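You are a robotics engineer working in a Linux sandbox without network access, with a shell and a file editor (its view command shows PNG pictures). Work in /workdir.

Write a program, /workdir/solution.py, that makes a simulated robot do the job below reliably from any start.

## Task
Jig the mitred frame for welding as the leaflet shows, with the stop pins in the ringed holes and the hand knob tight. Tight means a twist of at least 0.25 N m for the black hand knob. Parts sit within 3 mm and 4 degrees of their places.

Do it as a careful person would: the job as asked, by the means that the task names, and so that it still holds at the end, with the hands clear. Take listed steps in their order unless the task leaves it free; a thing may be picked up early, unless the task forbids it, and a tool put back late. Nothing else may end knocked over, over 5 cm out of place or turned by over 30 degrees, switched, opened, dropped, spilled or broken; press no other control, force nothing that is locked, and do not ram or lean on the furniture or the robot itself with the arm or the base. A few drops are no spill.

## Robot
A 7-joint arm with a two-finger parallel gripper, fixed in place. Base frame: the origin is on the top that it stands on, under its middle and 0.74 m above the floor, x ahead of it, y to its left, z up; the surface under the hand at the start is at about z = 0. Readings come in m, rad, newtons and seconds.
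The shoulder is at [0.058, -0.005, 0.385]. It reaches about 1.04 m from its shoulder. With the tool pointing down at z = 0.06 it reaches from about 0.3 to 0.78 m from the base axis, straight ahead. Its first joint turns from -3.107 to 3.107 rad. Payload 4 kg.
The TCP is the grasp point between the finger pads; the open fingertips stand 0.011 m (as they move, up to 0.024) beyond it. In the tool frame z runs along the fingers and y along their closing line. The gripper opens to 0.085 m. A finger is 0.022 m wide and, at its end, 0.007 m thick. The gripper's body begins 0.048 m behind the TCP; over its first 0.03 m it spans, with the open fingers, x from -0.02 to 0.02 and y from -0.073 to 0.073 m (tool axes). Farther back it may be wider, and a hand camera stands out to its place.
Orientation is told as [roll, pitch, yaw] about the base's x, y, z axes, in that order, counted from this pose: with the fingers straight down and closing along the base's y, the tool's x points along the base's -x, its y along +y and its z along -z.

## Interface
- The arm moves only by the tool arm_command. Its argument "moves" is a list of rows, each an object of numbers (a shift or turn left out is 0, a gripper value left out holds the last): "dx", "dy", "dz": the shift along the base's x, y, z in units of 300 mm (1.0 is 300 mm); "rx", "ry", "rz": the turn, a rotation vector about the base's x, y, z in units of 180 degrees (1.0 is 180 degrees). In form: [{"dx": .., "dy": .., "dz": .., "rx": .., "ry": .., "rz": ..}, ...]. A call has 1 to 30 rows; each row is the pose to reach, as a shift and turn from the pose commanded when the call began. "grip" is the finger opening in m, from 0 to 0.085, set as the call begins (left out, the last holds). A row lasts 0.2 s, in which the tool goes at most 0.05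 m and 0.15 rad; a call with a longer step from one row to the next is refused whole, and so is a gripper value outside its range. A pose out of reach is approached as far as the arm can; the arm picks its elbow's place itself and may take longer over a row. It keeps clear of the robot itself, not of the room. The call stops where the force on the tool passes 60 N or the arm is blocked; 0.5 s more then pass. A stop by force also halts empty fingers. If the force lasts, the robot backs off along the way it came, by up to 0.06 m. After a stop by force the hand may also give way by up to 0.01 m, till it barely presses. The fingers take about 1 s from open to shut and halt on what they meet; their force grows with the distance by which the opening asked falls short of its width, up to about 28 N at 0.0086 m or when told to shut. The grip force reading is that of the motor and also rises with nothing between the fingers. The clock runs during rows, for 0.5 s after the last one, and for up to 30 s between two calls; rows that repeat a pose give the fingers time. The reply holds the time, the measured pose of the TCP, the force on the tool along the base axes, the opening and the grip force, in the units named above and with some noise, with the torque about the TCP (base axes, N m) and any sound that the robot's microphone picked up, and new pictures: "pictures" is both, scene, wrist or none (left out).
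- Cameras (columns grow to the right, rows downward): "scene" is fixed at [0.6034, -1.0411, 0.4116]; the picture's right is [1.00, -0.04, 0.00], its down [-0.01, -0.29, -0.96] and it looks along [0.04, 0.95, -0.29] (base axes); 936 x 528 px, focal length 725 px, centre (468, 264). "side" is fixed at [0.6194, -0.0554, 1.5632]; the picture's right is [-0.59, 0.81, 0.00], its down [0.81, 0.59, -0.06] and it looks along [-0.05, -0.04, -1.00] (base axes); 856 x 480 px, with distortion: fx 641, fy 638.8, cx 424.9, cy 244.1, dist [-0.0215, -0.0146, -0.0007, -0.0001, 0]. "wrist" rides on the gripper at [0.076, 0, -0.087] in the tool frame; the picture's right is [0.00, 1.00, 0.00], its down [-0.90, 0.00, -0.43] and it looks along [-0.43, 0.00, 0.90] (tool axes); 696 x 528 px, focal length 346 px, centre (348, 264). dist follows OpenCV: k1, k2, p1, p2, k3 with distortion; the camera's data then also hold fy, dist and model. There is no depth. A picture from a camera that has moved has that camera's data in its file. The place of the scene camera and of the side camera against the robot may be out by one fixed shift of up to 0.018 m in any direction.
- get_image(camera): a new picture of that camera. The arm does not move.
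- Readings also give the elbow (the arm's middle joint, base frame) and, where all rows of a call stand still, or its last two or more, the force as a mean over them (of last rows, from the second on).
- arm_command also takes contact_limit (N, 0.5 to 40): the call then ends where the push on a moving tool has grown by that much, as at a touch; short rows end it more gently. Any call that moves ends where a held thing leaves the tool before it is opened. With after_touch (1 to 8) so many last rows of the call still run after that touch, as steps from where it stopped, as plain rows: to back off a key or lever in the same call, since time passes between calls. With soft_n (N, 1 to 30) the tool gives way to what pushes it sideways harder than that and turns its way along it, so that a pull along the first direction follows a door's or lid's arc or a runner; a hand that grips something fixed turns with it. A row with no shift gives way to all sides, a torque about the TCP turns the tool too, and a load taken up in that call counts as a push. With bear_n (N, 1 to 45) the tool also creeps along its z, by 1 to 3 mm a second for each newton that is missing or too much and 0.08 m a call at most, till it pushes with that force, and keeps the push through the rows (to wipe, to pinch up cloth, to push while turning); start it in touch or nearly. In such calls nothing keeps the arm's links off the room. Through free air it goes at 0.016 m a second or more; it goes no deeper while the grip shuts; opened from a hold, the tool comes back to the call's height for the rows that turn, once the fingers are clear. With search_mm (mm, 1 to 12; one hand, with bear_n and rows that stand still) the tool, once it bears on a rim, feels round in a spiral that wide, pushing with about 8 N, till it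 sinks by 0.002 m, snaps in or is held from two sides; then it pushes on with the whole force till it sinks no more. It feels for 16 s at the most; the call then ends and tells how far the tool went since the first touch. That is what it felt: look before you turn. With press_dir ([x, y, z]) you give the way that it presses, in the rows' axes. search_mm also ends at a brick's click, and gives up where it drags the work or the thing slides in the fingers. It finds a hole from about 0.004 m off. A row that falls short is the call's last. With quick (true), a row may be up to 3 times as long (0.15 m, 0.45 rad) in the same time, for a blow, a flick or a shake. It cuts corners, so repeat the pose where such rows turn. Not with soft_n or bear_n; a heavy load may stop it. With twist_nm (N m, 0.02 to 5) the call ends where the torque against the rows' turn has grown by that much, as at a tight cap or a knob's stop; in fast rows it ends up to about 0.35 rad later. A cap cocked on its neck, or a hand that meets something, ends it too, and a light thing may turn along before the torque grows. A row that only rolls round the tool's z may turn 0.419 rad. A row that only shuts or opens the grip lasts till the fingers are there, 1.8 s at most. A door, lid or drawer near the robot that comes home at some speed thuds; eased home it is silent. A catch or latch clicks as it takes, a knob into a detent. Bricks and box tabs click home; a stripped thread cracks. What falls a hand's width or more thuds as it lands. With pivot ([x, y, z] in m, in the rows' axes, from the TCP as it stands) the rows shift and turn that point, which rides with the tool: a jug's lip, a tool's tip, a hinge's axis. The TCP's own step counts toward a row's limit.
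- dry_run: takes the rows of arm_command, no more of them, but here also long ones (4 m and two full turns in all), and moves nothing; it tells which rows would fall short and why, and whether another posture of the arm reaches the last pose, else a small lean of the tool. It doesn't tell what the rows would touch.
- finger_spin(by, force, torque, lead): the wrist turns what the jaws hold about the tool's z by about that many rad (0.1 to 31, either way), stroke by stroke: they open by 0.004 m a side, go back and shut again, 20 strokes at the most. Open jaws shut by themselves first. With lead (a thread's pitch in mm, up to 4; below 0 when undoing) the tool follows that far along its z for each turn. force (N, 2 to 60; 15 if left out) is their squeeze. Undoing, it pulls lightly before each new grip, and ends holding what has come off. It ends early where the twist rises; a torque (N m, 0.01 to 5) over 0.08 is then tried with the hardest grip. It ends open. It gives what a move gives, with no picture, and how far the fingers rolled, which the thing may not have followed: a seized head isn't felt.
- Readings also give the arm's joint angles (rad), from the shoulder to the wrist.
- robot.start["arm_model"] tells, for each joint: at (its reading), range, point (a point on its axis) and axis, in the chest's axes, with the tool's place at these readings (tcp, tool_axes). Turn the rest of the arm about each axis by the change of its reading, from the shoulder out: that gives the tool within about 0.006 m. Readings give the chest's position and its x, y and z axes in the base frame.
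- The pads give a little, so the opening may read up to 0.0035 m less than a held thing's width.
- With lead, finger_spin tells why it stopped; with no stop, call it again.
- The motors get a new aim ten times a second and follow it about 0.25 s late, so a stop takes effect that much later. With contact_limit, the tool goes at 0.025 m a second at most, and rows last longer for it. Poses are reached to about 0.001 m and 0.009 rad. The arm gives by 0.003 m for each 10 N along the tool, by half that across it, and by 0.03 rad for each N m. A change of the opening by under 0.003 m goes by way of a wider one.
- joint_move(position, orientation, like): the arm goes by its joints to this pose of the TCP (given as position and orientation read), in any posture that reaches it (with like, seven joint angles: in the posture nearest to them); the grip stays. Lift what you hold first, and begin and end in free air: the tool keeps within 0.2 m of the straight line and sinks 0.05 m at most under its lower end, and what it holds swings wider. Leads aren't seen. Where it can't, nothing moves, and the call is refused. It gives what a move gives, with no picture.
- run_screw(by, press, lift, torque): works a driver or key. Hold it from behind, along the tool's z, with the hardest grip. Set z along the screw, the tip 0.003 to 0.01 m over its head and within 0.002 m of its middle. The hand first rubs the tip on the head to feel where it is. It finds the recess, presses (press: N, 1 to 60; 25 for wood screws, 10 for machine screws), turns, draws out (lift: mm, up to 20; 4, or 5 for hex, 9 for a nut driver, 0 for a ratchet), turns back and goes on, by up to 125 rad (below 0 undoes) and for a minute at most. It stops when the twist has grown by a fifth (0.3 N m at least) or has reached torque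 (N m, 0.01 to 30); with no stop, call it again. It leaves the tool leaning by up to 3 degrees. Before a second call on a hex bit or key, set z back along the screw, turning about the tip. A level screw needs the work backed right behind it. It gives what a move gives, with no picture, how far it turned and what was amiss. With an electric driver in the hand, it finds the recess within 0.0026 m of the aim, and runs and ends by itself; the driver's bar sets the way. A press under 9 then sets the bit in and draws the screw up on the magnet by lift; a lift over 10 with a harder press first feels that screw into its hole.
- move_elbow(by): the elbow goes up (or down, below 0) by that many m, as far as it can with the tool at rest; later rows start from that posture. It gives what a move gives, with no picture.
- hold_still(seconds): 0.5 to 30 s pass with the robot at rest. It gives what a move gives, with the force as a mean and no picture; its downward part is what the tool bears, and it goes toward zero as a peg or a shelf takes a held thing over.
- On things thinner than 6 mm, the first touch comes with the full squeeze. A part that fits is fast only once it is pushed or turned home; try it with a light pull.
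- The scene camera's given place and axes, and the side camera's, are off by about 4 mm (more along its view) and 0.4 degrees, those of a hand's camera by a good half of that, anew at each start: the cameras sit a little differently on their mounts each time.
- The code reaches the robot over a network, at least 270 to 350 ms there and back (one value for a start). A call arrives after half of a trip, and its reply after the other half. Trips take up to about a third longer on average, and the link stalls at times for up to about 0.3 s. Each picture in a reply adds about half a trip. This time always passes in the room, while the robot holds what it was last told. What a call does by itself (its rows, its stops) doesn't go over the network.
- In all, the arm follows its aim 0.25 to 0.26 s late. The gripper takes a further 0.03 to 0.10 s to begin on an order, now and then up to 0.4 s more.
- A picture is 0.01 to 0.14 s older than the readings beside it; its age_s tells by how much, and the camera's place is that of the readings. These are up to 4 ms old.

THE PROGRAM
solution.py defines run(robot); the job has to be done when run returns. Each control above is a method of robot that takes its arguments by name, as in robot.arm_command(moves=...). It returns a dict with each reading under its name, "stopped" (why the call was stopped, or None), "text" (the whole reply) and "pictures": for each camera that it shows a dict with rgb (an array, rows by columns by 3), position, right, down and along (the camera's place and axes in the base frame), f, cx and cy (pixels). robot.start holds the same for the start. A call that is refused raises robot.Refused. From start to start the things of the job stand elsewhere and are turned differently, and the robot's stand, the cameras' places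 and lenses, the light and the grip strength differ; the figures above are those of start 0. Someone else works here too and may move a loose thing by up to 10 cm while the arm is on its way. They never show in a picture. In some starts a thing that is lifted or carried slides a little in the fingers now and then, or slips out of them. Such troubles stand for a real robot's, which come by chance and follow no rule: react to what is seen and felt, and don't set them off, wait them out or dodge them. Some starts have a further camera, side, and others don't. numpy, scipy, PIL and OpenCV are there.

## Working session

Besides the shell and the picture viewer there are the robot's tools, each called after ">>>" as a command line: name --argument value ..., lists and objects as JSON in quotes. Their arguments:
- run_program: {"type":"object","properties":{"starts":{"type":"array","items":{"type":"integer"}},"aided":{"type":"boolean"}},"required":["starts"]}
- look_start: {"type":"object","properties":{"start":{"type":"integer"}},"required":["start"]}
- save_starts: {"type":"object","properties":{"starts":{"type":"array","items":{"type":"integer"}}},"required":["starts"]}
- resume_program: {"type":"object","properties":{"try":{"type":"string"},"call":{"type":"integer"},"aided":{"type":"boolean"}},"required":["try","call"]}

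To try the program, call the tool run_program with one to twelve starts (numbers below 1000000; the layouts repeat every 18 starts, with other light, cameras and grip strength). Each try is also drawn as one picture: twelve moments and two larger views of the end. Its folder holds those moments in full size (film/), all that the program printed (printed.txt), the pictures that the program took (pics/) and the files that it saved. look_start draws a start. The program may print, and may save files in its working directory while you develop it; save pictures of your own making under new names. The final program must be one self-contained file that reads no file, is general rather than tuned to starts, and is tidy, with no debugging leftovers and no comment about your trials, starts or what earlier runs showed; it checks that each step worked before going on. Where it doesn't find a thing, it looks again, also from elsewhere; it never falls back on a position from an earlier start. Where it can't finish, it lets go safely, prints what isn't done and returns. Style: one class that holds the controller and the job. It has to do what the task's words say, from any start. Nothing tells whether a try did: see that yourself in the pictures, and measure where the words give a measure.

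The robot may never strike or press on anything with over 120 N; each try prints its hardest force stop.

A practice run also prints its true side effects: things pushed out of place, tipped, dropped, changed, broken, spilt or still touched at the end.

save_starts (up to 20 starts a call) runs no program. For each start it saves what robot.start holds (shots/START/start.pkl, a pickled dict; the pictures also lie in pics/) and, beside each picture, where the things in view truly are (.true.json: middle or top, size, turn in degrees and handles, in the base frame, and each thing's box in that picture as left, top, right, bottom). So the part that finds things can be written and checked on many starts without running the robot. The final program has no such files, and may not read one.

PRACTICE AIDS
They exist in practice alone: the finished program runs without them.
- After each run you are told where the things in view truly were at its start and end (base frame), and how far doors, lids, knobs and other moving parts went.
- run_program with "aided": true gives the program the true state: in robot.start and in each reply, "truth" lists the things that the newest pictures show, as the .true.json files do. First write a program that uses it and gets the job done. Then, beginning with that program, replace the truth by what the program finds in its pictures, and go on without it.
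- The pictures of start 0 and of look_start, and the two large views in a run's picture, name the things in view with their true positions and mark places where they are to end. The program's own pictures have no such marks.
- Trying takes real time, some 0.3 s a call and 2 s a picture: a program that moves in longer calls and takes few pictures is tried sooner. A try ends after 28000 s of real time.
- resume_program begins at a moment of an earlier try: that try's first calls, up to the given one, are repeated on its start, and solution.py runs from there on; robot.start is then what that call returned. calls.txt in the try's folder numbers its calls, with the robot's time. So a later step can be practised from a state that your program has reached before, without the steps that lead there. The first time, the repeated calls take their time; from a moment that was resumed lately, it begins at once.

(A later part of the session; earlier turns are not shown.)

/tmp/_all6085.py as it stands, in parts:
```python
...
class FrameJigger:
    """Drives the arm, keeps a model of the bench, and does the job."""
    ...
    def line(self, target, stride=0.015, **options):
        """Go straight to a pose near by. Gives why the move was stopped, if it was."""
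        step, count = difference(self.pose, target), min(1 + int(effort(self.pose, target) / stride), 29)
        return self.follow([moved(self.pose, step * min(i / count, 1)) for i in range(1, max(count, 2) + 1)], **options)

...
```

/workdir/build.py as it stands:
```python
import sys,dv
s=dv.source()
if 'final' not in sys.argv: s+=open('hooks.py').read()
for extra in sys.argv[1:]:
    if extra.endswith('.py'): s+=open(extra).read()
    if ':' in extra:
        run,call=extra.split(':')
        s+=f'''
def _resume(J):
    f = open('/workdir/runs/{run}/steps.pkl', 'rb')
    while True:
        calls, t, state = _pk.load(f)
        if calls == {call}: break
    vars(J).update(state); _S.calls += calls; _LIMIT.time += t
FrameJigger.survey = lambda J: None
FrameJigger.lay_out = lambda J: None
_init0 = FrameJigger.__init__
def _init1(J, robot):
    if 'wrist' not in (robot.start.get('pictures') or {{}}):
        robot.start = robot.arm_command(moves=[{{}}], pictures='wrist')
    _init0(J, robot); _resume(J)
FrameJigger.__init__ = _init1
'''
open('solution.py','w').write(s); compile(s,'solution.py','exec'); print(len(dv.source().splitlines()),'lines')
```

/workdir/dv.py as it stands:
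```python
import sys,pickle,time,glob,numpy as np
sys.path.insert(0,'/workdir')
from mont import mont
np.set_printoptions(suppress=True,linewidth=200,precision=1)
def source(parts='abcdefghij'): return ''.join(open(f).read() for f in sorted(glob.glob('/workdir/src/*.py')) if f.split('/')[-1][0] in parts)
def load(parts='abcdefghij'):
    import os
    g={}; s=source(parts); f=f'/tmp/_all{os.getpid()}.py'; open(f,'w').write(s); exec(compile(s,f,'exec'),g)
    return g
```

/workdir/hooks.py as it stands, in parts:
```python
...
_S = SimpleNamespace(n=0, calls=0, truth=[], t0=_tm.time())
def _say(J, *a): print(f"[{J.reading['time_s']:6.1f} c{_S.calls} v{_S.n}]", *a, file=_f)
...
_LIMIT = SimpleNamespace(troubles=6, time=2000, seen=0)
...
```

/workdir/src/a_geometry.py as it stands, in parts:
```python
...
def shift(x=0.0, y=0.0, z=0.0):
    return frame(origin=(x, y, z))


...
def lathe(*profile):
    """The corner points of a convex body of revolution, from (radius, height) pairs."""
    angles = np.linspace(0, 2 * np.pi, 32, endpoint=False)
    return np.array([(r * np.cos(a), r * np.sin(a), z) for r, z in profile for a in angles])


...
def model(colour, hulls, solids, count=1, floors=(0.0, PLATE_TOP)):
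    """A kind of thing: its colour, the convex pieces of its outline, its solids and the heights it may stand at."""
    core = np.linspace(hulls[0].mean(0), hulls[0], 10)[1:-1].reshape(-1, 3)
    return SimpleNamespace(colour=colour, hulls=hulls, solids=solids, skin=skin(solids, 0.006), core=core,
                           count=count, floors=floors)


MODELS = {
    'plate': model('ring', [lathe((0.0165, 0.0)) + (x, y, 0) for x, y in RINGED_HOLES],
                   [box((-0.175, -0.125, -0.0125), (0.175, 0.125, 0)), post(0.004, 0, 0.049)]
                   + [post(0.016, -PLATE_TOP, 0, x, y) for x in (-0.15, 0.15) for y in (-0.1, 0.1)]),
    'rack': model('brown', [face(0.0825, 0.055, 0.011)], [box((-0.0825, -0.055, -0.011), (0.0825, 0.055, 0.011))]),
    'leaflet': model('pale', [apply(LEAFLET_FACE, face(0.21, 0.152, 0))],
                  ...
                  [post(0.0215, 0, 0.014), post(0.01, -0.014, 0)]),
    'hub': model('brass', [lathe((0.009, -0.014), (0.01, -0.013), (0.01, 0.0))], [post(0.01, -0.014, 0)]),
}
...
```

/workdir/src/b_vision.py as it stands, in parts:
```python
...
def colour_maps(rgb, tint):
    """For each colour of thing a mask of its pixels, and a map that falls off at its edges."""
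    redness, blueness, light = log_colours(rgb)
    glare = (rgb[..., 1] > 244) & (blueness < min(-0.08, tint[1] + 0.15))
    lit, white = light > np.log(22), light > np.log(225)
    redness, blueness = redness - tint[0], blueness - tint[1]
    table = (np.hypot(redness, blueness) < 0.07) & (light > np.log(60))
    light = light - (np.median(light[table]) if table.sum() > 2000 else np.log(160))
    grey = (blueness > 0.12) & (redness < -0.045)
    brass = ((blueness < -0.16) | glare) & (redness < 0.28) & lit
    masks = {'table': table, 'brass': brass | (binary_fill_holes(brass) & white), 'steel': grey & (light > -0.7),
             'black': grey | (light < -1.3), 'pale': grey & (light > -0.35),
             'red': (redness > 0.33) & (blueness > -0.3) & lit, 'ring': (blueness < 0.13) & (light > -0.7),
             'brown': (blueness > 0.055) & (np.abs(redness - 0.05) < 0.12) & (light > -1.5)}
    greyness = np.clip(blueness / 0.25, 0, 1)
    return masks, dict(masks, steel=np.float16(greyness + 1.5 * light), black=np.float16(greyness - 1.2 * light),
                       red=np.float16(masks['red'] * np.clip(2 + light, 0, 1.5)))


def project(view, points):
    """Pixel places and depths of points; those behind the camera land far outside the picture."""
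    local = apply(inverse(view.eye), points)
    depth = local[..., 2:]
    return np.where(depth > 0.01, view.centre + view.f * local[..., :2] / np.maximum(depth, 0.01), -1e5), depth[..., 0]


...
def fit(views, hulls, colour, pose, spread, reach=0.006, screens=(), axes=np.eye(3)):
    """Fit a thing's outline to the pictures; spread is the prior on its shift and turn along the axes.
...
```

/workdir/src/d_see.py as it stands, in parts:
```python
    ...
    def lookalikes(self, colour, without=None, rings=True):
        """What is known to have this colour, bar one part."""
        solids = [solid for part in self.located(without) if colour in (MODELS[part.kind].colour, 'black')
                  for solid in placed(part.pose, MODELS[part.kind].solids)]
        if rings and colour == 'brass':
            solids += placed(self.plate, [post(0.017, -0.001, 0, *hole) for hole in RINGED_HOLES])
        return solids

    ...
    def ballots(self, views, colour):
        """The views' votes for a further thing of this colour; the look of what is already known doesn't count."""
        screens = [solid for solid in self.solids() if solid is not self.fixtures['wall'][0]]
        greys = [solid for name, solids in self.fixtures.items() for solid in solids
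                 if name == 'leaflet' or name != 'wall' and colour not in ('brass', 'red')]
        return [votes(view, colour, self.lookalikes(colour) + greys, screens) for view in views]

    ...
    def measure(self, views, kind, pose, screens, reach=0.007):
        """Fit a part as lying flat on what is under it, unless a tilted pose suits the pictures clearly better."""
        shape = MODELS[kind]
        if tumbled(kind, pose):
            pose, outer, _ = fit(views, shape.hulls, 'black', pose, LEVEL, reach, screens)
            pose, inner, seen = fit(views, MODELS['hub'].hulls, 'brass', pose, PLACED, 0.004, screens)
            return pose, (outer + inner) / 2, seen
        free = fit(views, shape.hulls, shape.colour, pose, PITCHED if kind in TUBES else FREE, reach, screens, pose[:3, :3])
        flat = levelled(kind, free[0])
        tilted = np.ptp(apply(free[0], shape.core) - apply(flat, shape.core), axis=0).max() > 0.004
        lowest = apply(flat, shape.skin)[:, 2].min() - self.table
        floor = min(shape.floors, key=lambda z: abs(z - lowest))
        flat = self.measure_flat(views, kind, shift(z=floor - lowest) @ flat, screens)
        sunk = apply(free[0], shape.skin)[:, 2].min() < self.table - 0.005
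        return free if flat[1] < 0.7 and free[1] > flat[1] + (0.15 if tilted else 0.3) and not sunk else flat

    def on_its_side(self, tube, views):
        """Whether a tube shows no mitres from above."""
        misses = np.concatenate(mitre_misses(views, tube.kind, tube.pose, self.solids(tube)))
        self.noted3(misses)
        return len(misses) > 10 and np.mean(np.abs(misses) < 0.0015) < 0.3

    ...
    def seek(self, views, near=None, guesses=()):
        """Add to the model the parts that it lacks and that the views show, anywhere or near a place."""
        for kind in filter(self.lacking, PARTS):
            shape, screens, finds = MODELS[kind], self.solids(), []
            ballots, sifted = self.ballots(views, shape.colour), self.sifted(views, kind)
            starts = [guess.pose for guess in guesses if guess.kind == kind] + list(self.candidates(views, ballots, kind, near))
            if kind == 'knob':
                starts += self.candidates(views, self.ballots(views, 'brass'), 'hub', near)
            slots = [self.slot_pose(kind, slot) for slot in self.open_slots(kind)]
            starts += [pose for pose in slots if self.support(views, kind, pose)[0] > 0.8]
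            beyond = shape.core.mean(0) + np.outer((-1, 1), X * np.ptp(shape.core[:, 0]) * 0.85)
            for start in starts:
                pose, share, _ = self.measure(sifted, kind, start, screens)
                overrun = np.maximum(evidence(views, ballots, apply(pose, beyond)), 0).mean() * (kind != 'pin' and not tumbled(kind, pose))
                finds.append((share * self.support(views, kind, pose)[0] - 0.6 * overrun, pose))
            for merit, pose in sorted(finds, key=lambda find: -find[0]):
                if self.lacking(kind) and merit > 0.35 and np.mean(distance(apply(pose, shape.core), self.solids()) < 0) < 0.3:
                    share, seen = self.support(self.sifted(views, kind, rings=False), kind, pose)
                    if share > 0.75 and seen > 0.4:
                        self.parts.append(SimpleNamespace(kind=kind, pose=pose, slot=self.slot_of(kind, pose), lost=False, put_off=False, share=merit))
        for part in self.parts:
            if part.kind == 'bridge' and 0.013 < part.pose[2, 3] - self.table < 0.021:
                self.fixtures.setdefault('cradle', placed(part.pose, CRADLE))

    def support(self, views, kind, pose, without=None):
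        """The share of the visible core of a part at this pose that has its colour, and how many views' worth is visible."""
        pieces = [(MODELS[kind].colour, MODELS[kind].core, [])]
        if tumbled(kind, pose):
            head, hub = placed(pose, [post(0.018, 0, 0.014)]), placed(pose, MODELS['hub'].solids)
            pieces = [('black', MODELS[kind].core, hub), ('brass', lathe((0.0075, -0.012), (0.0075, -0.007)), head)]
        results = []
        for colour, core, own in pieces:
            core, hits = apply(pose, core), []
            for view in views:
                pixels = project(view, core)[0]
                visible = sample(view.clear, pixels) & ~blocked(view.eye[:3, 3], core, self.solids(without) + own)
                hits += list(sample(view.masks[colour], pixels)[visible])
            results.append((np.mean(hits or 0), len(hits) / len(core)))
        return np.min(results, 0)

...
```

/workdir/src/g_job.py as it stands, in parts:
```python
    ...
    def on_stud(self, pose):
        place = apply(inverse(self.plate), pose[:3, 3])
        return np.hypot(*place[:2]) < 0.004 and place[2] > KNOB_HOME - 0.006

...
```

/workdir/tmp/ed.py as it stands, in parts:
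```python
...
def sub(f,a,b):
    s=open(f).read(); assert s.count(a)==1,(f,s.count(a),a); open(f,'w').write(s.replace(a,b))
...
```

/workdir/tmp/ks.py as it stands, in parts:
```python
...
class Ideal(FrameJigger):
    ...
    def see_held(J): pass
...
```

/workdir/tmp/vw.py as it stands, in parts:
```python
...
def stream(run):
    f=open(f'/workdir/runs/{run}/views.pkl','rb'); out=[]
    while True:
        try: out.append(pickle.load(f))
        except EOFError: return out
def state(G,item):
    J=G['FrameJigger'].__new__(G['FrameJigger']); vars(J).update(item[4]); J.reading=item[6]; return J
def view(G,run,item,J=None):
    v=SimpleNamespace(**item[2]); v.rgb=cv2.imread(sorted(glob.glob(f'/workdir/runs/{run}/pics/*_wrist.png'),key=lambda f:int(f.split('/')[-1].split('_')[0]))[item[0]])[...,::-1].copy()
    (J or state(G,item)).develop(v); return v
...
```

```bash
cd /workdir/tmp; nproc; free -g; cat ks.py; cat vw.py; cat ed.py; cat show.sh
```

```text
2
               total        used        free      shared  buff/cache   available
Mem:               3           0           3           0           0           3
Swap:              0           0           0
"""kinematic simulator: python3 ks.py [-v] [-e N] layout..."""
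import sys,os
os.environ['OMP_NUM_THREADS']=os.environ['OPENBLAS_NUM_THREADS']='1'
from p1 import *
import copy
cv2.setNumThreads(1)
VERB='-v' in sys.argv
class World:
    start=START
    class Refused(Exception): pass
    def __init__(s,J0,seed,events):
        s.rng=np.random.default_rng(seed); s.parts=[mk(p.kind,p.pose.copy()) for p in J0.parts]; s.fix=dict(J0.fixtures); s.plate=J0.plate; s.bench=J0.bench
        s.pose=from_polar(0,0.35,0.3,0,0,0); s.width=0.0; s.t=0; s.held=None; s.hold=None; s.log=[]; s.calls=0; s.events=events; s.picks=0; s.sincepick=0
        s.slips=set(s.rng.choice(12,events,replace=False)) if events else set(); s.moves=set(s.rng.choice(np.arange(12),events,replace=False)) if events else set()
    def say(s,*a):
        s.log.append(' '.join(map(str,a)))
        if VERB: print(f'[{s.t:.0f}]',*a)
    def reply(s,stopped=None,**k):
        return dict(time_s=s.t,position=s.pose[:3,3].tolist(),orientation=Rotation.from_matrix((s.pose@DOWN)[:3,:3]).as_euler('xyz').tolist(),width=s.width,stopped=stopped,finger_force=0,**{'joint angles':[0]*7},**k)
    def solids(s,wo=None): return sum(s.fix.values(),[])+[x for p in s.parts if p is not wo and p is not s.held for x in placed(p.pose,MODELS[p.kind].solids)]
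    def gap(s,pose):
        h=hand_skin(round(s.width,3)).copy(); h[:,3]=0; h[:,:3]=apply(pose,h[:,:3]); g=clearance(h,s.solids(),0)
        if s.held:
            p=apply(pose@s.hold,MODELS[s.held.kind].skin); q=apply(inverse(s.plate),p)
            if s.held.kind=='pin': p=p[np.linalg.norm(q[:,None,:2]-RINGED_HOLES,axis=-1).min(1)>0.009]
            sol=s.solids()
            if s.held.kind=='short' and abs(abs(apply(inverse(s.plate),(pose@s.hold)[:3,3])[0])-0.1247)<0.003: sol=sum(s.fix.values(),[])
            if s.held.kind in('bridge','knob'):
                sol=[x for x in sol if x is not s.fix['plate'][1]]
                if s.held.kind=='knob' and np.hypot(*apply(inverse(s.plate),(pose@s.hold)[:3,3])[:2])<0.003: g=min(g,q[:,2].min()-0.044)
            g=min(g,clearance(np.c_[p,np.zeros(len(p))],sol,0)+0.001)
        return g
    def free_place(s,part,near,reach,rest):
        sk=MODELS[part.kind].skin
        for i in range(400):
            r=reach(i); a=s.rng.uniform(0,6.283)
            for z in (0,)+((0.042,) if reach(0)==0 else ()):
                pose=shift(near[0]+r*np.cos(a),near[1]+r*np.sin(a),z)@rest()
                on=np.all(np.abs(apply(inverse(s.plate),pose[:3,3])[:2])<(0.17,0.12))
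                if (z>0)==on and inset(s.bench,pose[:3,3])>0.06 and clearance(np.c_[apply(pose,sk)+(0,0,0.005),np.zeros(len(sk))],s.solids(part),-1)>0.003: return pose
    def slip(s):
        p,s.held=s.held,None; at=s.pose@s.hold; s.width=0.0; k=p.kind
        rest=(lambda:turn(Z*s.rng.uniform(0,6.283))@HANDLING[k].rests[1]) if k=='pin' else (lambda:turn(Z*(heading(at[:3,0])+s.rng.normal()*0.3))@HANDLING[k].rests[0])
        p.pose=s.free_place(p,at[:2,3],lambda i:i*0.001,rest); s.say('SLIP',k,(apply(inverse(s.plate),p.pose[:3,3])*1000).round())
    def meddle(s):
        L=[p for p in s.parts if p.pose[2,3]<0.035 and p is not s.held]
        if not L: return
        p=L[s.rng.integers(len(L))]; r0=shift(z=p.pose[2,3] if p.kind!='bridge' else 0.005)@frame(p.pose[:3,:3])
        q=s.free_place(p,p.pose[:2,3],lambda i:s.rng.uniform(0.04,0.1),lambda:r0)
        if q is not None and 0.22<np.hypot(*q[:2,3])<0.95: p.pose=q; s.say('MOVED',p.kind,(q[:3,3]*1000).round())
    def dry_run(s,moves): return {}
    def arm_command(s,moves,grip=None,contact_limit=None,pictures=None,bear_n=None,press_dir=None,search_mm=None):
        s.calls+=1; s.t+=0.9; p0=s.pose.copy(); assert 1<=len(moves)<=30
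        steps=np.array([[m.get(k,0) for k in('dx','dy','dz','rx','ry','rz')] for m in moves])*np.repeat((0.3,np.pi),3)
        poses=[moved(p0,x) for x in steps]
        for a,b in zip([p0]+poses,poses):
            d=difference(a,b)
            if np.linalg.norm(d[:3])>0.05 or np.linalg.norm(d[3:])>0.15: s.say('REFUSED',d); raise s.Refused('long row')
        if grip is not None:
            if s.held and grip>s.width:
                p,s.held=s.held,None; p.pose=levelled(p.kind,s.pose@s.hold); p.pose[2,3]+=0.0012
            s.width=grip
            if grip==0 and len(moves)==1:
                c=s.pose@shift(z=0.015); p=min(s.parts,key=lambda p:distance(c[:3,3],placed(p.pose,MODELS[p.kind].solids)))
                sk=apply(inverse(s.pose)@p.pose,MODELS[p.kind].skin); sk=sk[(abs(sk[:,0])<0.012)&(sk[:,2]<0.025)]
                if len(sk): s.held,s.hold,s.width=p,inverse(s.pose)@p.pose,min(np.ptp(sk[:,1]),0.041 if p.kind=='knob' else 1); s.sincepick=0; s.picks+=1; s.width=s.J.width if abs(s.J.width-s.width)<0.011 else s.width
        if contact_limit==14:
            s.pose=poses[-1]; s.shoved=True; return s.reply()
        if getattr(s,'shoved',0) and len(moves)<3: s.pose=poses[-1]; return s.reply()
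        if bear_n:
            if not search_mm:
                c=s.pose@shift(z=0.024); p=min(s.parts,key=lambda p:distance(c[:3,3],placed(p.pose,MODELS[p.kind].solids))); p.pose=shift(*steps[-1][:3])@p.pose; s.pose=poses[-1]
            return s.reply()
        for i,b in enumerate(poses):
            s.t+=0.2
            if contact_limit:
                a=s.pose; d=difference(a,b); n=int(np.linalg.norm(d[:3])/0.001)+1; s.t+=n*0.04; g0=min(s.gap(a),0)
                for j in range(1,n+1):
                    s.pose=moved(a,d*j/n)
                    if s.gap(s.pose)<g0-0.0004: return s.reply('touch')
            else:
                g0=min(s.gap(s.pose),0) if i==0 else g0
                s.pose=b
                if s.gap(b)<g0-0.002 and not getattr(s,'shoved',0): s.say('COLLISION',round(s.gap(b),4),s.held and s.held.kind)
                if s.held and len(moves)>8 and s.picks-1 in s.slips and (s.rng.random()<0.07 or i==len(poses)-1):
                    s.slips.discard(s.picks-1); s.slip(); return s.reply('the held thing left the tool')
        if not s.held and len(moves)>8 and s.picks in s.moves and s.rng.random()<0.4: s.moves.discard(s.picks); s.meddle()
        return s.reply()
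    def finger_spin(s,**k):
        s.pose=shift(z=-0.009)@s.pose; s.t+=190; p=[p for p in s.parts if p.kind=='knob'][0]; p.pose=shift(z=-0.009)@p.pose; return s.reply('twist')
    def joint_move(s,position,orientation,like):
        s.pose=frame(Rotation.from_euler('xyz',orientation).as_matrix(),position)@DOWN; return s.reply()
class Ideal(FrameJigger):
    def survey(J):
        W=J.robot; J.plate=W.plate; J.fixtures=dict(W.fix); J.bench=W.bench; J.parts=[mk(p.kind,p.pose.copy()) for p in W.parts]
    def take_view(J): J.robot.t+=1; return SimpleNamespace(eye=J.pose@J.mount)
    def sifted(J,views,*a,**k): return views
    def near(J,kind,pose): return min([p for p in J.robot.parts if p.kind==kind],key=lambda p:np.linalg.norm((p.pose-pose)[:3,3]))
    def measure(J,views,kind,pose,*a):
        p=J.near(kind,pose); return (p.pose.copy(),1,1) if np.linalg.norm((p.pose-pose)[:3,3])<0.01 else (pose,0,1)
    measure_flat=measure
    def support(J,views,kind,pose,without=None):
        x,y,z=apply(inverse(views[-1].eye),pose[:3,3]); seen=len(views)>3 or abs(x)<z and abs(y)<0.75*z
        return J.measure(views,kind,pose)[1],float(seen)
    def seek(J,views,near=None,guesses=()):
        for p in J.robot.parts:
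            if J.lacking(p.kind) and (near is None or np.abs(p.pose[:2,3]-near).max()<0.17) and not any(o.kind==p.kind and np.linalg.norm((o.pose-p.pose)[:3,3])<0.01 and not o.lost for o in J.parts):
                q=mk(p.kind,p.pose.copy()); q.slot=J.slot_of(p.kind,p.pose); J.parts.append(q)
    def see_held(J): pass
def hook(name,f):
    g=getattr(Ideal,name)
    def h(J,*a,**k):
        b=a[0].pose.copy() if a and hasattr(a[0],'pose') else None; t=time.time(); r=g(J,*a,**k); f(J,r,b,time.time()-t,*a); return r
    setattr(Ideal,name,h)
def _sh(J,r,b,t,p,v):
    W=J.robot; W.shoved=False; J.near(p.kind,b).pose=p.pose.copy(); d=difference(b,p.pose)
    W.say(f'shove({p.kind} {np.linalg.norm(d[:3])*1000:.0f}mm {d[5]*57.3:.0f}deg lean{polar(J.pose)[3]:.2f},{polar(J.pose)[4]:.1f} {t:.0f}s)')
hook('shove',_sh)
hook('move_aside',lambda J,r,b,t,p,v:J.robot.say(f'aside({p.kind} {b[2,2]:.0f}>{p.pose[2,2]:.0f} {t:.0f}s)' if r else f'noaside({p.kind} {t:.0f}s)'))
if VERB: hook('plan',lambda J,r,b,t,p,g:print('   plan',p.kind,(p.pose[:3,3]*1000).round(),r and (polar(r.tool).round(2),r.cost.round(2),r.width),f'{t:.1f}s'))
class Abort(Exception): pass
def one(s,events,seed=None):
    W=World(synth(s%18),s,events); J=Ideal(W); W.J=J; J.reading=W.reply(); t0=time.time(); n=[0]
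    def pr(x):
        W.say('"'+x.replace('; trying again','')+'"'); n[0]+=1
        if n[0]>8 and 'again' in x: raise Abort
    Ideal.run.__globals__['print']=pr
    try: J.run()
    except Abort: pass
    ok='jigged' in W.log[-1]
    out=[]
    for x in W.log[:-1 if ok else None]:
        if not out or out[-1]!=x: out.append(x)
    sys.stdout.write(f"{s} {'ok' if ok else 'FAIL'} {W.t:.0f}s cpu{time.time()-t0:.0f} "+' '.join(out)+'\n'); sys.stdout.flush()
    return J,W
if __name__=='__main__':
    a=[x for x in sys.argv[1:] if x!='-v']; ev=0
    if a[0]=='-e': ev=int(a[1]); a=a[2:]
    for s in map(int,a): one(s,ev)
import sys,pickle,glob,cv2,numpy as np
sys.path.insert(0,'/workdir')
import dv
from types import SimpleNamespace
def stream(run):
    f=open(f'/workdir/runs/{run}/views.pkl','rb'); out=[]
    while True:
        try: out.append(pickle.load(f))
        except EOFError: return out
def state(G,item):
    J=G['FrameJigger'].__new__(G['FrameJigger']); vars(J).update(item[4]); J.reading=item[6]; return J
def view(G,run,item,J=None):
    v=SimpleNamespace(**item[2]); v.rgb=cv2.imread(sorted(glob.glob(f'/workdir/runs/{run}/pics/*_wrist.png'),key=lambda f:int(f.split('/')[-1].split('_')[0]))[item[0]])[...,::-1].copy()
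    (J or state(G,item)).develop(v); return v
def draw(G,v,items,k=1,crop=None):
    im=cv2.resize(v.rgb[...,::-1].copy(),None,fx=k,fy=k,interpolation=cv2.INTER_CUBIC)
    im=(255*(im/255.)**0.7).astype(np.uint8)
    for hulls,pose,c in items:
        for u in G['project'](v,G['outline'](v,hulls,pose,3./k)[0])[0]:
            u=np.rint((u+0.5)*k-0.5).astype(int)
            if 0<=u[0]<im.shape[1] and 0<=u[1]<im.shape[0]: im[u[1],u[0]]=c
    if crop is not None:
        c,w,h=crop; x,y=(np.clip(G['project'](v,c)[0],(w,h),(696-w,528-h))*k).astype(int); im=im[max(y-h*k,0):y+h*k,max(x-w*k,0):x+w*k]
    return im
def recal(G,r):
    """Plate and mount as the reading-based calibration gives them."""
    S=stream(r); J=state(G,S[14]); V=[view(G,r,it,J) for it in S[:14]]
    for v,it in zip(V,S): v.hand=state(G,it).pose; v.eye=v.hand@J.mount
    J.calibrate(V); J.calibrate(V); return J.plate,J.mount,J.table,J.fixtures['plate']
def both(G,r,it,cal=None):
    J=state(G,it)
    if cal: J.plate,J.mount,J.table,J.fixtures['plate']=cal
    v=view(G,r,it,J); v.hand=J.pose; v.eye=v.hand@J.mount
    return J,v
def true_pose(G,it,kind,pose):
    t=min([t for t in it[5] if kind in t['name']],key=lambda t:np.linalg.norm(t['centre']-pose[:3,3]))
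    return t
A,B,C,D,E_,F,G=[f'/workdir/src/{x}.py' for x in 'a_geometry b_vision c_class d_see e_move f_look g_job'.split()]
H='/workdir/hooks.py'
def sub(f,a,b):
    s=open(f).read(); assert s.count(a)==1,(f,s.count(a),a); open(f,'w').write(s.replace(a,b))
def method(f,name,new):
    """Replace a whole method or function."""
    import re
    s=open(f).read(); m=re.search(r'^( *)def '+name+r'\(',s,re.M); assert m,(f,name)
    ind=m.group(1); rest=s[m.end():]; e=re.search(r'\n\n+(?= {0,%d}\S)'%len(ind),rest)
    end=m.end()+(e.start()+1 if e else len(rest))
    if not new.strip(): end=m.end()+(e.end() if e else len(rest))
    open(f,'w').write(s[:m.start()]+(new.strip('\n')+'\n' if new.strip() else '')+s[end:])
#!/bin/bash
# usage: show.sh run [from-time]
grep -v "the force on the tool changed\|move_elbow" runs/$1/dev.txt | sed 's/; the commanded pos.* F/ F/; s/ (1 is at the shoulder)//; s/another posture of the arm reaches the last pose/other posture/' | uniq | cut -c1-190
```

```bash
cd /workdir/tmp; python3 t9.py 017_start38:32,33 017_start38:35,36 017_start42:32,33 017_start42:35,36
```

```text
017_start38:32,33 true tilt 0 21.0 0.014 -> tilt0 dir155 err[-1.   0.4  0.3] q0.56 1 0s
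      q0.57 s0.99 seen2.0 tilt0 dir155 err[-1.   0.4  0.3]
017_start38:35,36 true tilt 180 -128.0 0.014 -> tilt90 dir-136 err[-4.9 -4.3  6.3] q0.38 17 1s
      q0.50 s0.77 seen1.3 tilt90 dir-136 err[-4.9 -4.3  6.3]
      q0.35 s0.56 seen1.2 tilt55 dir91 err[0.4 6.3 2.6]
      q0.07 s1.00 seen0.5 tilt0 dir-71 err[  5.6 330.1  42.3]
017_start42:32,33 true tilt 0 72.0 0.014 -> tilt0 dir-23 err[-1.  -1.   0.1] q0.51 1 0s
      q0.52 s0.98 seen2.0 tilt0 dir-23 err[-1.  -1.   0.1]
017_start42:35,36 true tilt 180 38.0 0.014 -> [] 0 0s
```

```bash
cd /workdir/tmp; python3 - <<'E'
from ed import *
sub('ks.py',"    def see_held(J): pass\n","    def see_held(J): pass\n    def on_its_side(J,*a): return False\n")
E
cat > t10.py <<'E'
from vw import *
G=dv.load(); globals().update(G)
cv2.setNumThreads(1)
ims=[]
for a in sys.argv[1:]:
    r,ns=a.split(':'); S=stream(r); ns=list(map(int,ns.split(',')))
    J=state(G,S[ns[-1]-1]); V=[view(G,r,S[i-1],J) for i in ns]; J.parts=[p for p in J.parts if p.kind!='knob']; J.held=None
    t=[t for t in S[ns[-1]-1][5] if 'knob' in t['name']][0]
    c=np.array(t['centre'])
    for v in V:
        x,y=project(v,c)[0].astype(int); sl=np.s_[max(y-38,0):y+38,max(x-38,0):x+38]
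        for im in (v.rgb[...,::-1], np.dstack([v.masks['black']*255,v.masks['brass']*255,v.masks['brass']*255]).astype(np.uint8)):
            im=cv2.resize(im[sl],None,fx=3,fy=3,interpolation=cv2.INTER_NEAREST); ims.append(cv2.copyMakeBorder(im,0,228-im.shape[0],0,228-im.shape[1],0))
while len(ims)%4: ims.append(0*ims[0])
cv2.imwrite('o.png',np.vstack([np.hstack(ims[i:i+4]) for i in range(0,len(ims),4)]))
E
python3 t10.py 017_start38:35,36 017_start42:35,36
(nohup python3 ks.py 0 1 2 3 4 5 6 7 8 9 10 11 12 13 14 15 16 17 > ks0.txt 2>&1 &)
```

```text
(no output)
```

View /workdir/tmp/o.png

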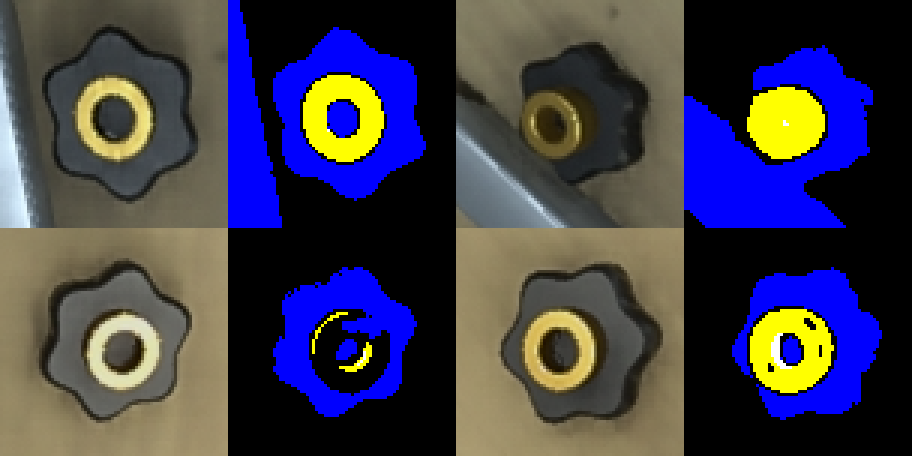

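```bash
cd /workdir/tmp; python3 - <<'E'
from ed import *
sub(B,"""             'black': grey | (light < -1.3), 'pale': grey & (light > -0.35),
""","""             'black': grey | (light < -1.3), 'pale': grey & (light > -0.35),
             'hub': binary_fill_holes(brass | (light > 0.25) & ~grey & ~table),
""")
sub(A,"'hub': model('brass',","'hub': model('hub',")
sub(D,"if colour in (MODELS[part.kind].colour, 'black')\n","if colour in (MODELS[part.kind].colour, 'black', 'hub')\n")
sub(D,"if rings and colour == 'brass':","if rings and colour in ('brass', 'hub'):")
sub(D,"colour not in ('brass', 'red')]","colour not in ('brass', 'hub', 'red')]")
sub(D,"fit(views, MODELS['hub'].hulls, 'brass', pose","fit(views, MODELS['hub'].hulls, 'hub', pose")
sub(D,"self.ballots(views, 'brass'), 'hub', near)","self.ballots(views, 'hub'), 'hub', near)")
sub(D,"('brass', lathe((0.0075","('hub', lathe((0.0075")
E
python3 t9.py 017_start38:32,33 017_start38:35,36 017_start42:32,33 017_start42:35,36; cat ks0.txt
```

```text
017_start38:32,33 true tilt 0 21.0 0.014 -> tilt0 dir155 err[-1.   0.4  0.3] q0.56 1 0s
      q0.57 s0.99 seen2.0 tilt0 dir155 err[-1.   0.4  0.3]
017_start38:35,36 true tilt 180 -128.0 0.014 -> tilt180 dir84 err[0.4 1.  0.3] q0.63 18 2s
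      q0.67 s0.94 seen0.7 tilt180 dir84 err[0.4 1.  0.3]
      q0.49 s0.77 seen1.3 tilt90 dir-135 err[-4.7 -3.9  6.3]
      q0.35 s0.56 seen1.2 tilt55 dir91 err[0.4 6.3 2.6]
      q0.07 s1.00 seen0.5 tilt0 dir-71 err[  5.6 330.1  42.3]
017_start42:32,33 true tilt 0 72.0 0.014 -> tilt0 dir-23 err[-1.  -1.   0.1] q0.51 1 0s
      q0.52 s0.98 seen2.0 tilt0 dir-23 err[-1.  -1.   0.1]
017_start42:35,36 true tilt 180 38.0 0.014 -> tilt180 dir78 err[0.5 0.1 0.1] q0.59 17 2s
      q0.66 s0.90 seen0.6 tilt180 dir78 err[0.5 0.1 0.1]
      q0.46 s0.75 seen2.0 tilt90 dir-80 err[ 1.2 -6.6  6.1]
      q0.40 s0.40 seen0.7 tilt55 dir-178 err[-3.   1.7  2.4]
0 ok 898s cpu36 aside(pin 0>0 11s) noaside(long 1s) shove(long 90mm -48deg lean0.75,-0.0 0s) aside(knob 1>1 4s)
```

View /workdir/tmp/o.png

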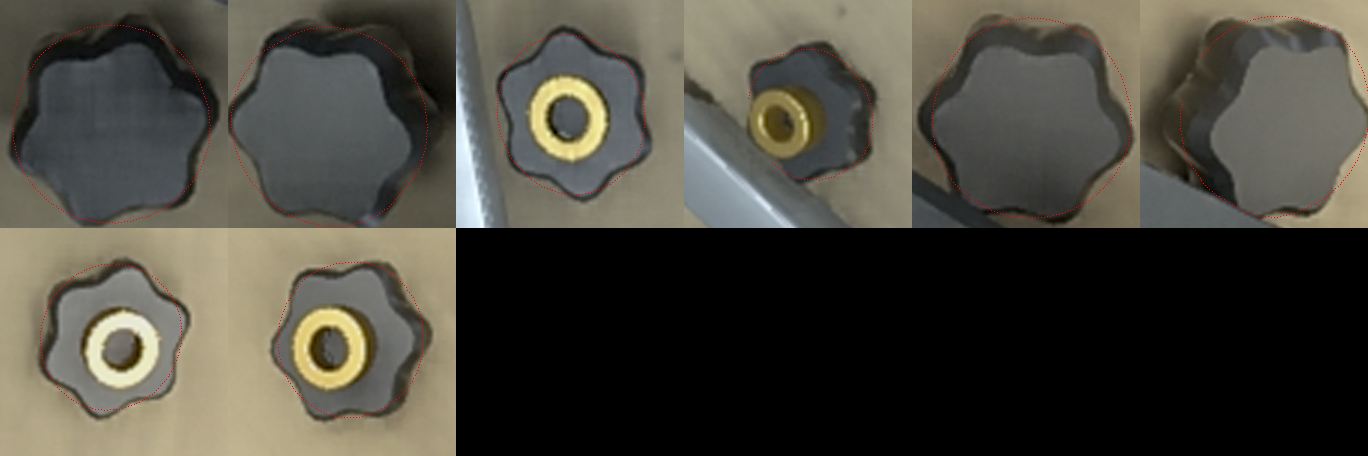

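```bash
cd /workdir; cat > x_drop.py <<'E'
_put0 = FrameJigger.put
def _put1(J, goal, way_in):
    if J.held.kind == 'knob' and J.on_stud(goal) and not getattr(_S, 'dropped', 0):
        _S.dropped = 1; _LIMIT.time += 600
        _say(J, 'FORCED DROP')
        J.line(shift(x=-0.02, z=0.02) @ J.pose, 0.03, grip=0.06)
    return _put0(J, goal, way_in)
FrameJigger.put = _put1
E
python3 build.py x_drop.py; cat tmp/ks0.txt
```

```text
1638 lines
0 ok 898s cpu36 aside(pin 0>0 11s) noaside(long 1s) shove(long 90mm -48deg lean0.75,-0.0 0s) aside(knob 1>1 4s)
```

>>> run_program --starts '[54,59]' --aided true

```text
start 54: the program ran to its end; ended at 2308 s after 1119 calls; force stops 0; side effects: none; picture: runs/018_start54/film.png
truly, at the start (base frame, m): stop pin middle [0.236, 0.169, 0.012], turned 139.0 degrees; stop pin middle [0.392, 0.352, 0.03], turned -159.0 degrees; stop pin middle [0.177, 0.33, 0.03], turned -170.0 degrees; stop pin middle [0.388, 0.209, 0.03], turned 148.0 degrees; stop pin middle [0.333, 0.316, 0.03], turned -22.0 degrees; stop pin middle [0.295, 0.138, 0.03], turned -113.0 degrees; long mitred tube middle [0.695, -0.294, 0.013], turned 50.0 degrees; long mitred tube middle [0.874, -0.342, 0.013], turned 67.0 degrees; short mitred tube middle [0.433, -0.244, 0.013], turned 11.0 degrees; short mitred tube middle [0.788, -0.042, 0.013], turned -123.0 degrees; red clamp bridge middle [0.152, 0.195, 0.017], turned -50.0 degrees; black hand knob middle [0.248, 0.07, 0.014], turned -15.0 degrees; marker pen middle [0.375, 0.573, 0.009], turned -60.0 degrees; fixture leaflet middle [0.627, 0.174, 0.133], turned -43.0 degrees
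truly, at the end (base frame, m): stop pin middle [0.314, 0.003, 0.052], turned 56.0 degrees; stop pin middle [0.562, -0.103, 0.052], turned 125.0 degrees; stop pin middle [0.35, 0.11, 0.052], turned 142.0 degrees; stop pin middle [0.457, 0.145, 0.052], turned -147.0 degrees; stop pin middle [0.456, -0.138, 0.052], turned -87.0 degrees; stop pin middle [0.598, 0.004, 0.052], turned -104.0 degrees; long mitred tube middle [0.51, 0.056, 0.055], turned -45.0 degrees; long mitred tube middle [0.403, -0.049, 0.055], turned 135.0 degrees; short mitred tube middle [0.369, 0.092, 0.055], turned 45.0 degrees; short mitred tube middle [0.546, -0.084, 0.055], turned -135.0 degrees; red clamp bridge middle [0.457, 0.004, 0.072], turned -135.0 degrees; black hand knob middle [0.568, -0.25, 0.016], turned -31.0 degrees; fixture leaflet middle [0.627, 0.174, 0.133], turned -43.0 degrees
the pin slipped from the fingers; trying again
the knob slipped from the fingers; trying again
the knob did not come tight; trying again
the knob is no longer where it was; trying again
Giving up: too many steps were needed.
Not fitted: 1 knob.

start 59: the program ran to its end; ended at 870 s after 373 calls; force stops 0; side effects: none; picture: runs/018_start59/film.png
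truly, at the start (base frame, m): stop pin middle [0.25, 0.398, 0.03], turned 121.0 degrees; stop pin middle [0.124, 0.251, 0.03], turned 153.0 degrees; stop pin middle [0.284, 0.472, 0.03], turned 170.0 degrees; stop pin middle [0.152, 0.506, 0.03], turned 158.0 degrees; stop pin middle [0.175, 0.204, 0.013], turned 142.0 degrees; stop pin middle [0.32, 0.372, 0.03], turned -35.0 degrees; long mitred tube middle [0.644, -0.115, 0.013], turned 43.0 degrees; long mitred tube middle [0.692, -0.272, 0.013], turned 68.0 degrees; short mitred tube middle [0.506, -0.03, 0.013], turned 45.0 degrees; short mitred tube middle [0.485, -0.138, 0.013], turned 57.0 degrees; red clamp bridge middle [0.014, 0.269, 0.017], turned -45.0 degrees; black hand knob middle [0.006, 0.374, 0.014], turned 87.0 degrees; marker pen middle [0.233, 0.644, 0.009], turned -60.0 degrees
truly, at the end (base frame, m): stop pin middle [0.315, 0.216, 0.052], turned 105.0 degrees; stop pin middle [0.456, 0.075, 0.052], turned 78.0 degrees; stop pin middle [0.314, -0.067, 0.052], turned 87.0 degrees; stop pin middle [0.208, 0.18, 0.052], turned 124.0 degrees; stop pin middle [0.152, 0.164, 0.012], turned 151.0 degrees; stop pin middle [0.421, -0.032, 0.052], turned -91.0 degrees; long mitred tube middle [0.644, -0.115, 0.013], turned 43.0 degrees; long mitred tube middle [0.692, -0.272, 0.013], turned 68.0 degrees; short mitred tube middle [0.506, -0.03, 0.013], turned 45.0 degrees; short mitred tube middle [0.485, -0.138, 0.013], turned 57.0 degrees; red clamp bridge middle [0.014, 0.269, 0.017], turned -45.0 degrees; black hand knob middle [0.006, 0.374, 0.014], turned 87.0 degrees; fixture leaflet middle [0.594, 0.23, 0.133], turned -40.0 degrees
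the pin can be neither gripped nor pushed; trying again
the pin can be neither gripped nor pushed; trying again
the pin can be neither gripped nor pushed; trying again
the pin can be neither gripped nor pushed; trying again
the pin can be neither gripped nor pushed; trying again
the pin can be neither gripped nor pushed; trying again
the pin can be neither gripped nor pushed; trying again
Giving up: a step kept going wrong.
EXC <run_path>._Abort: dev abort
```

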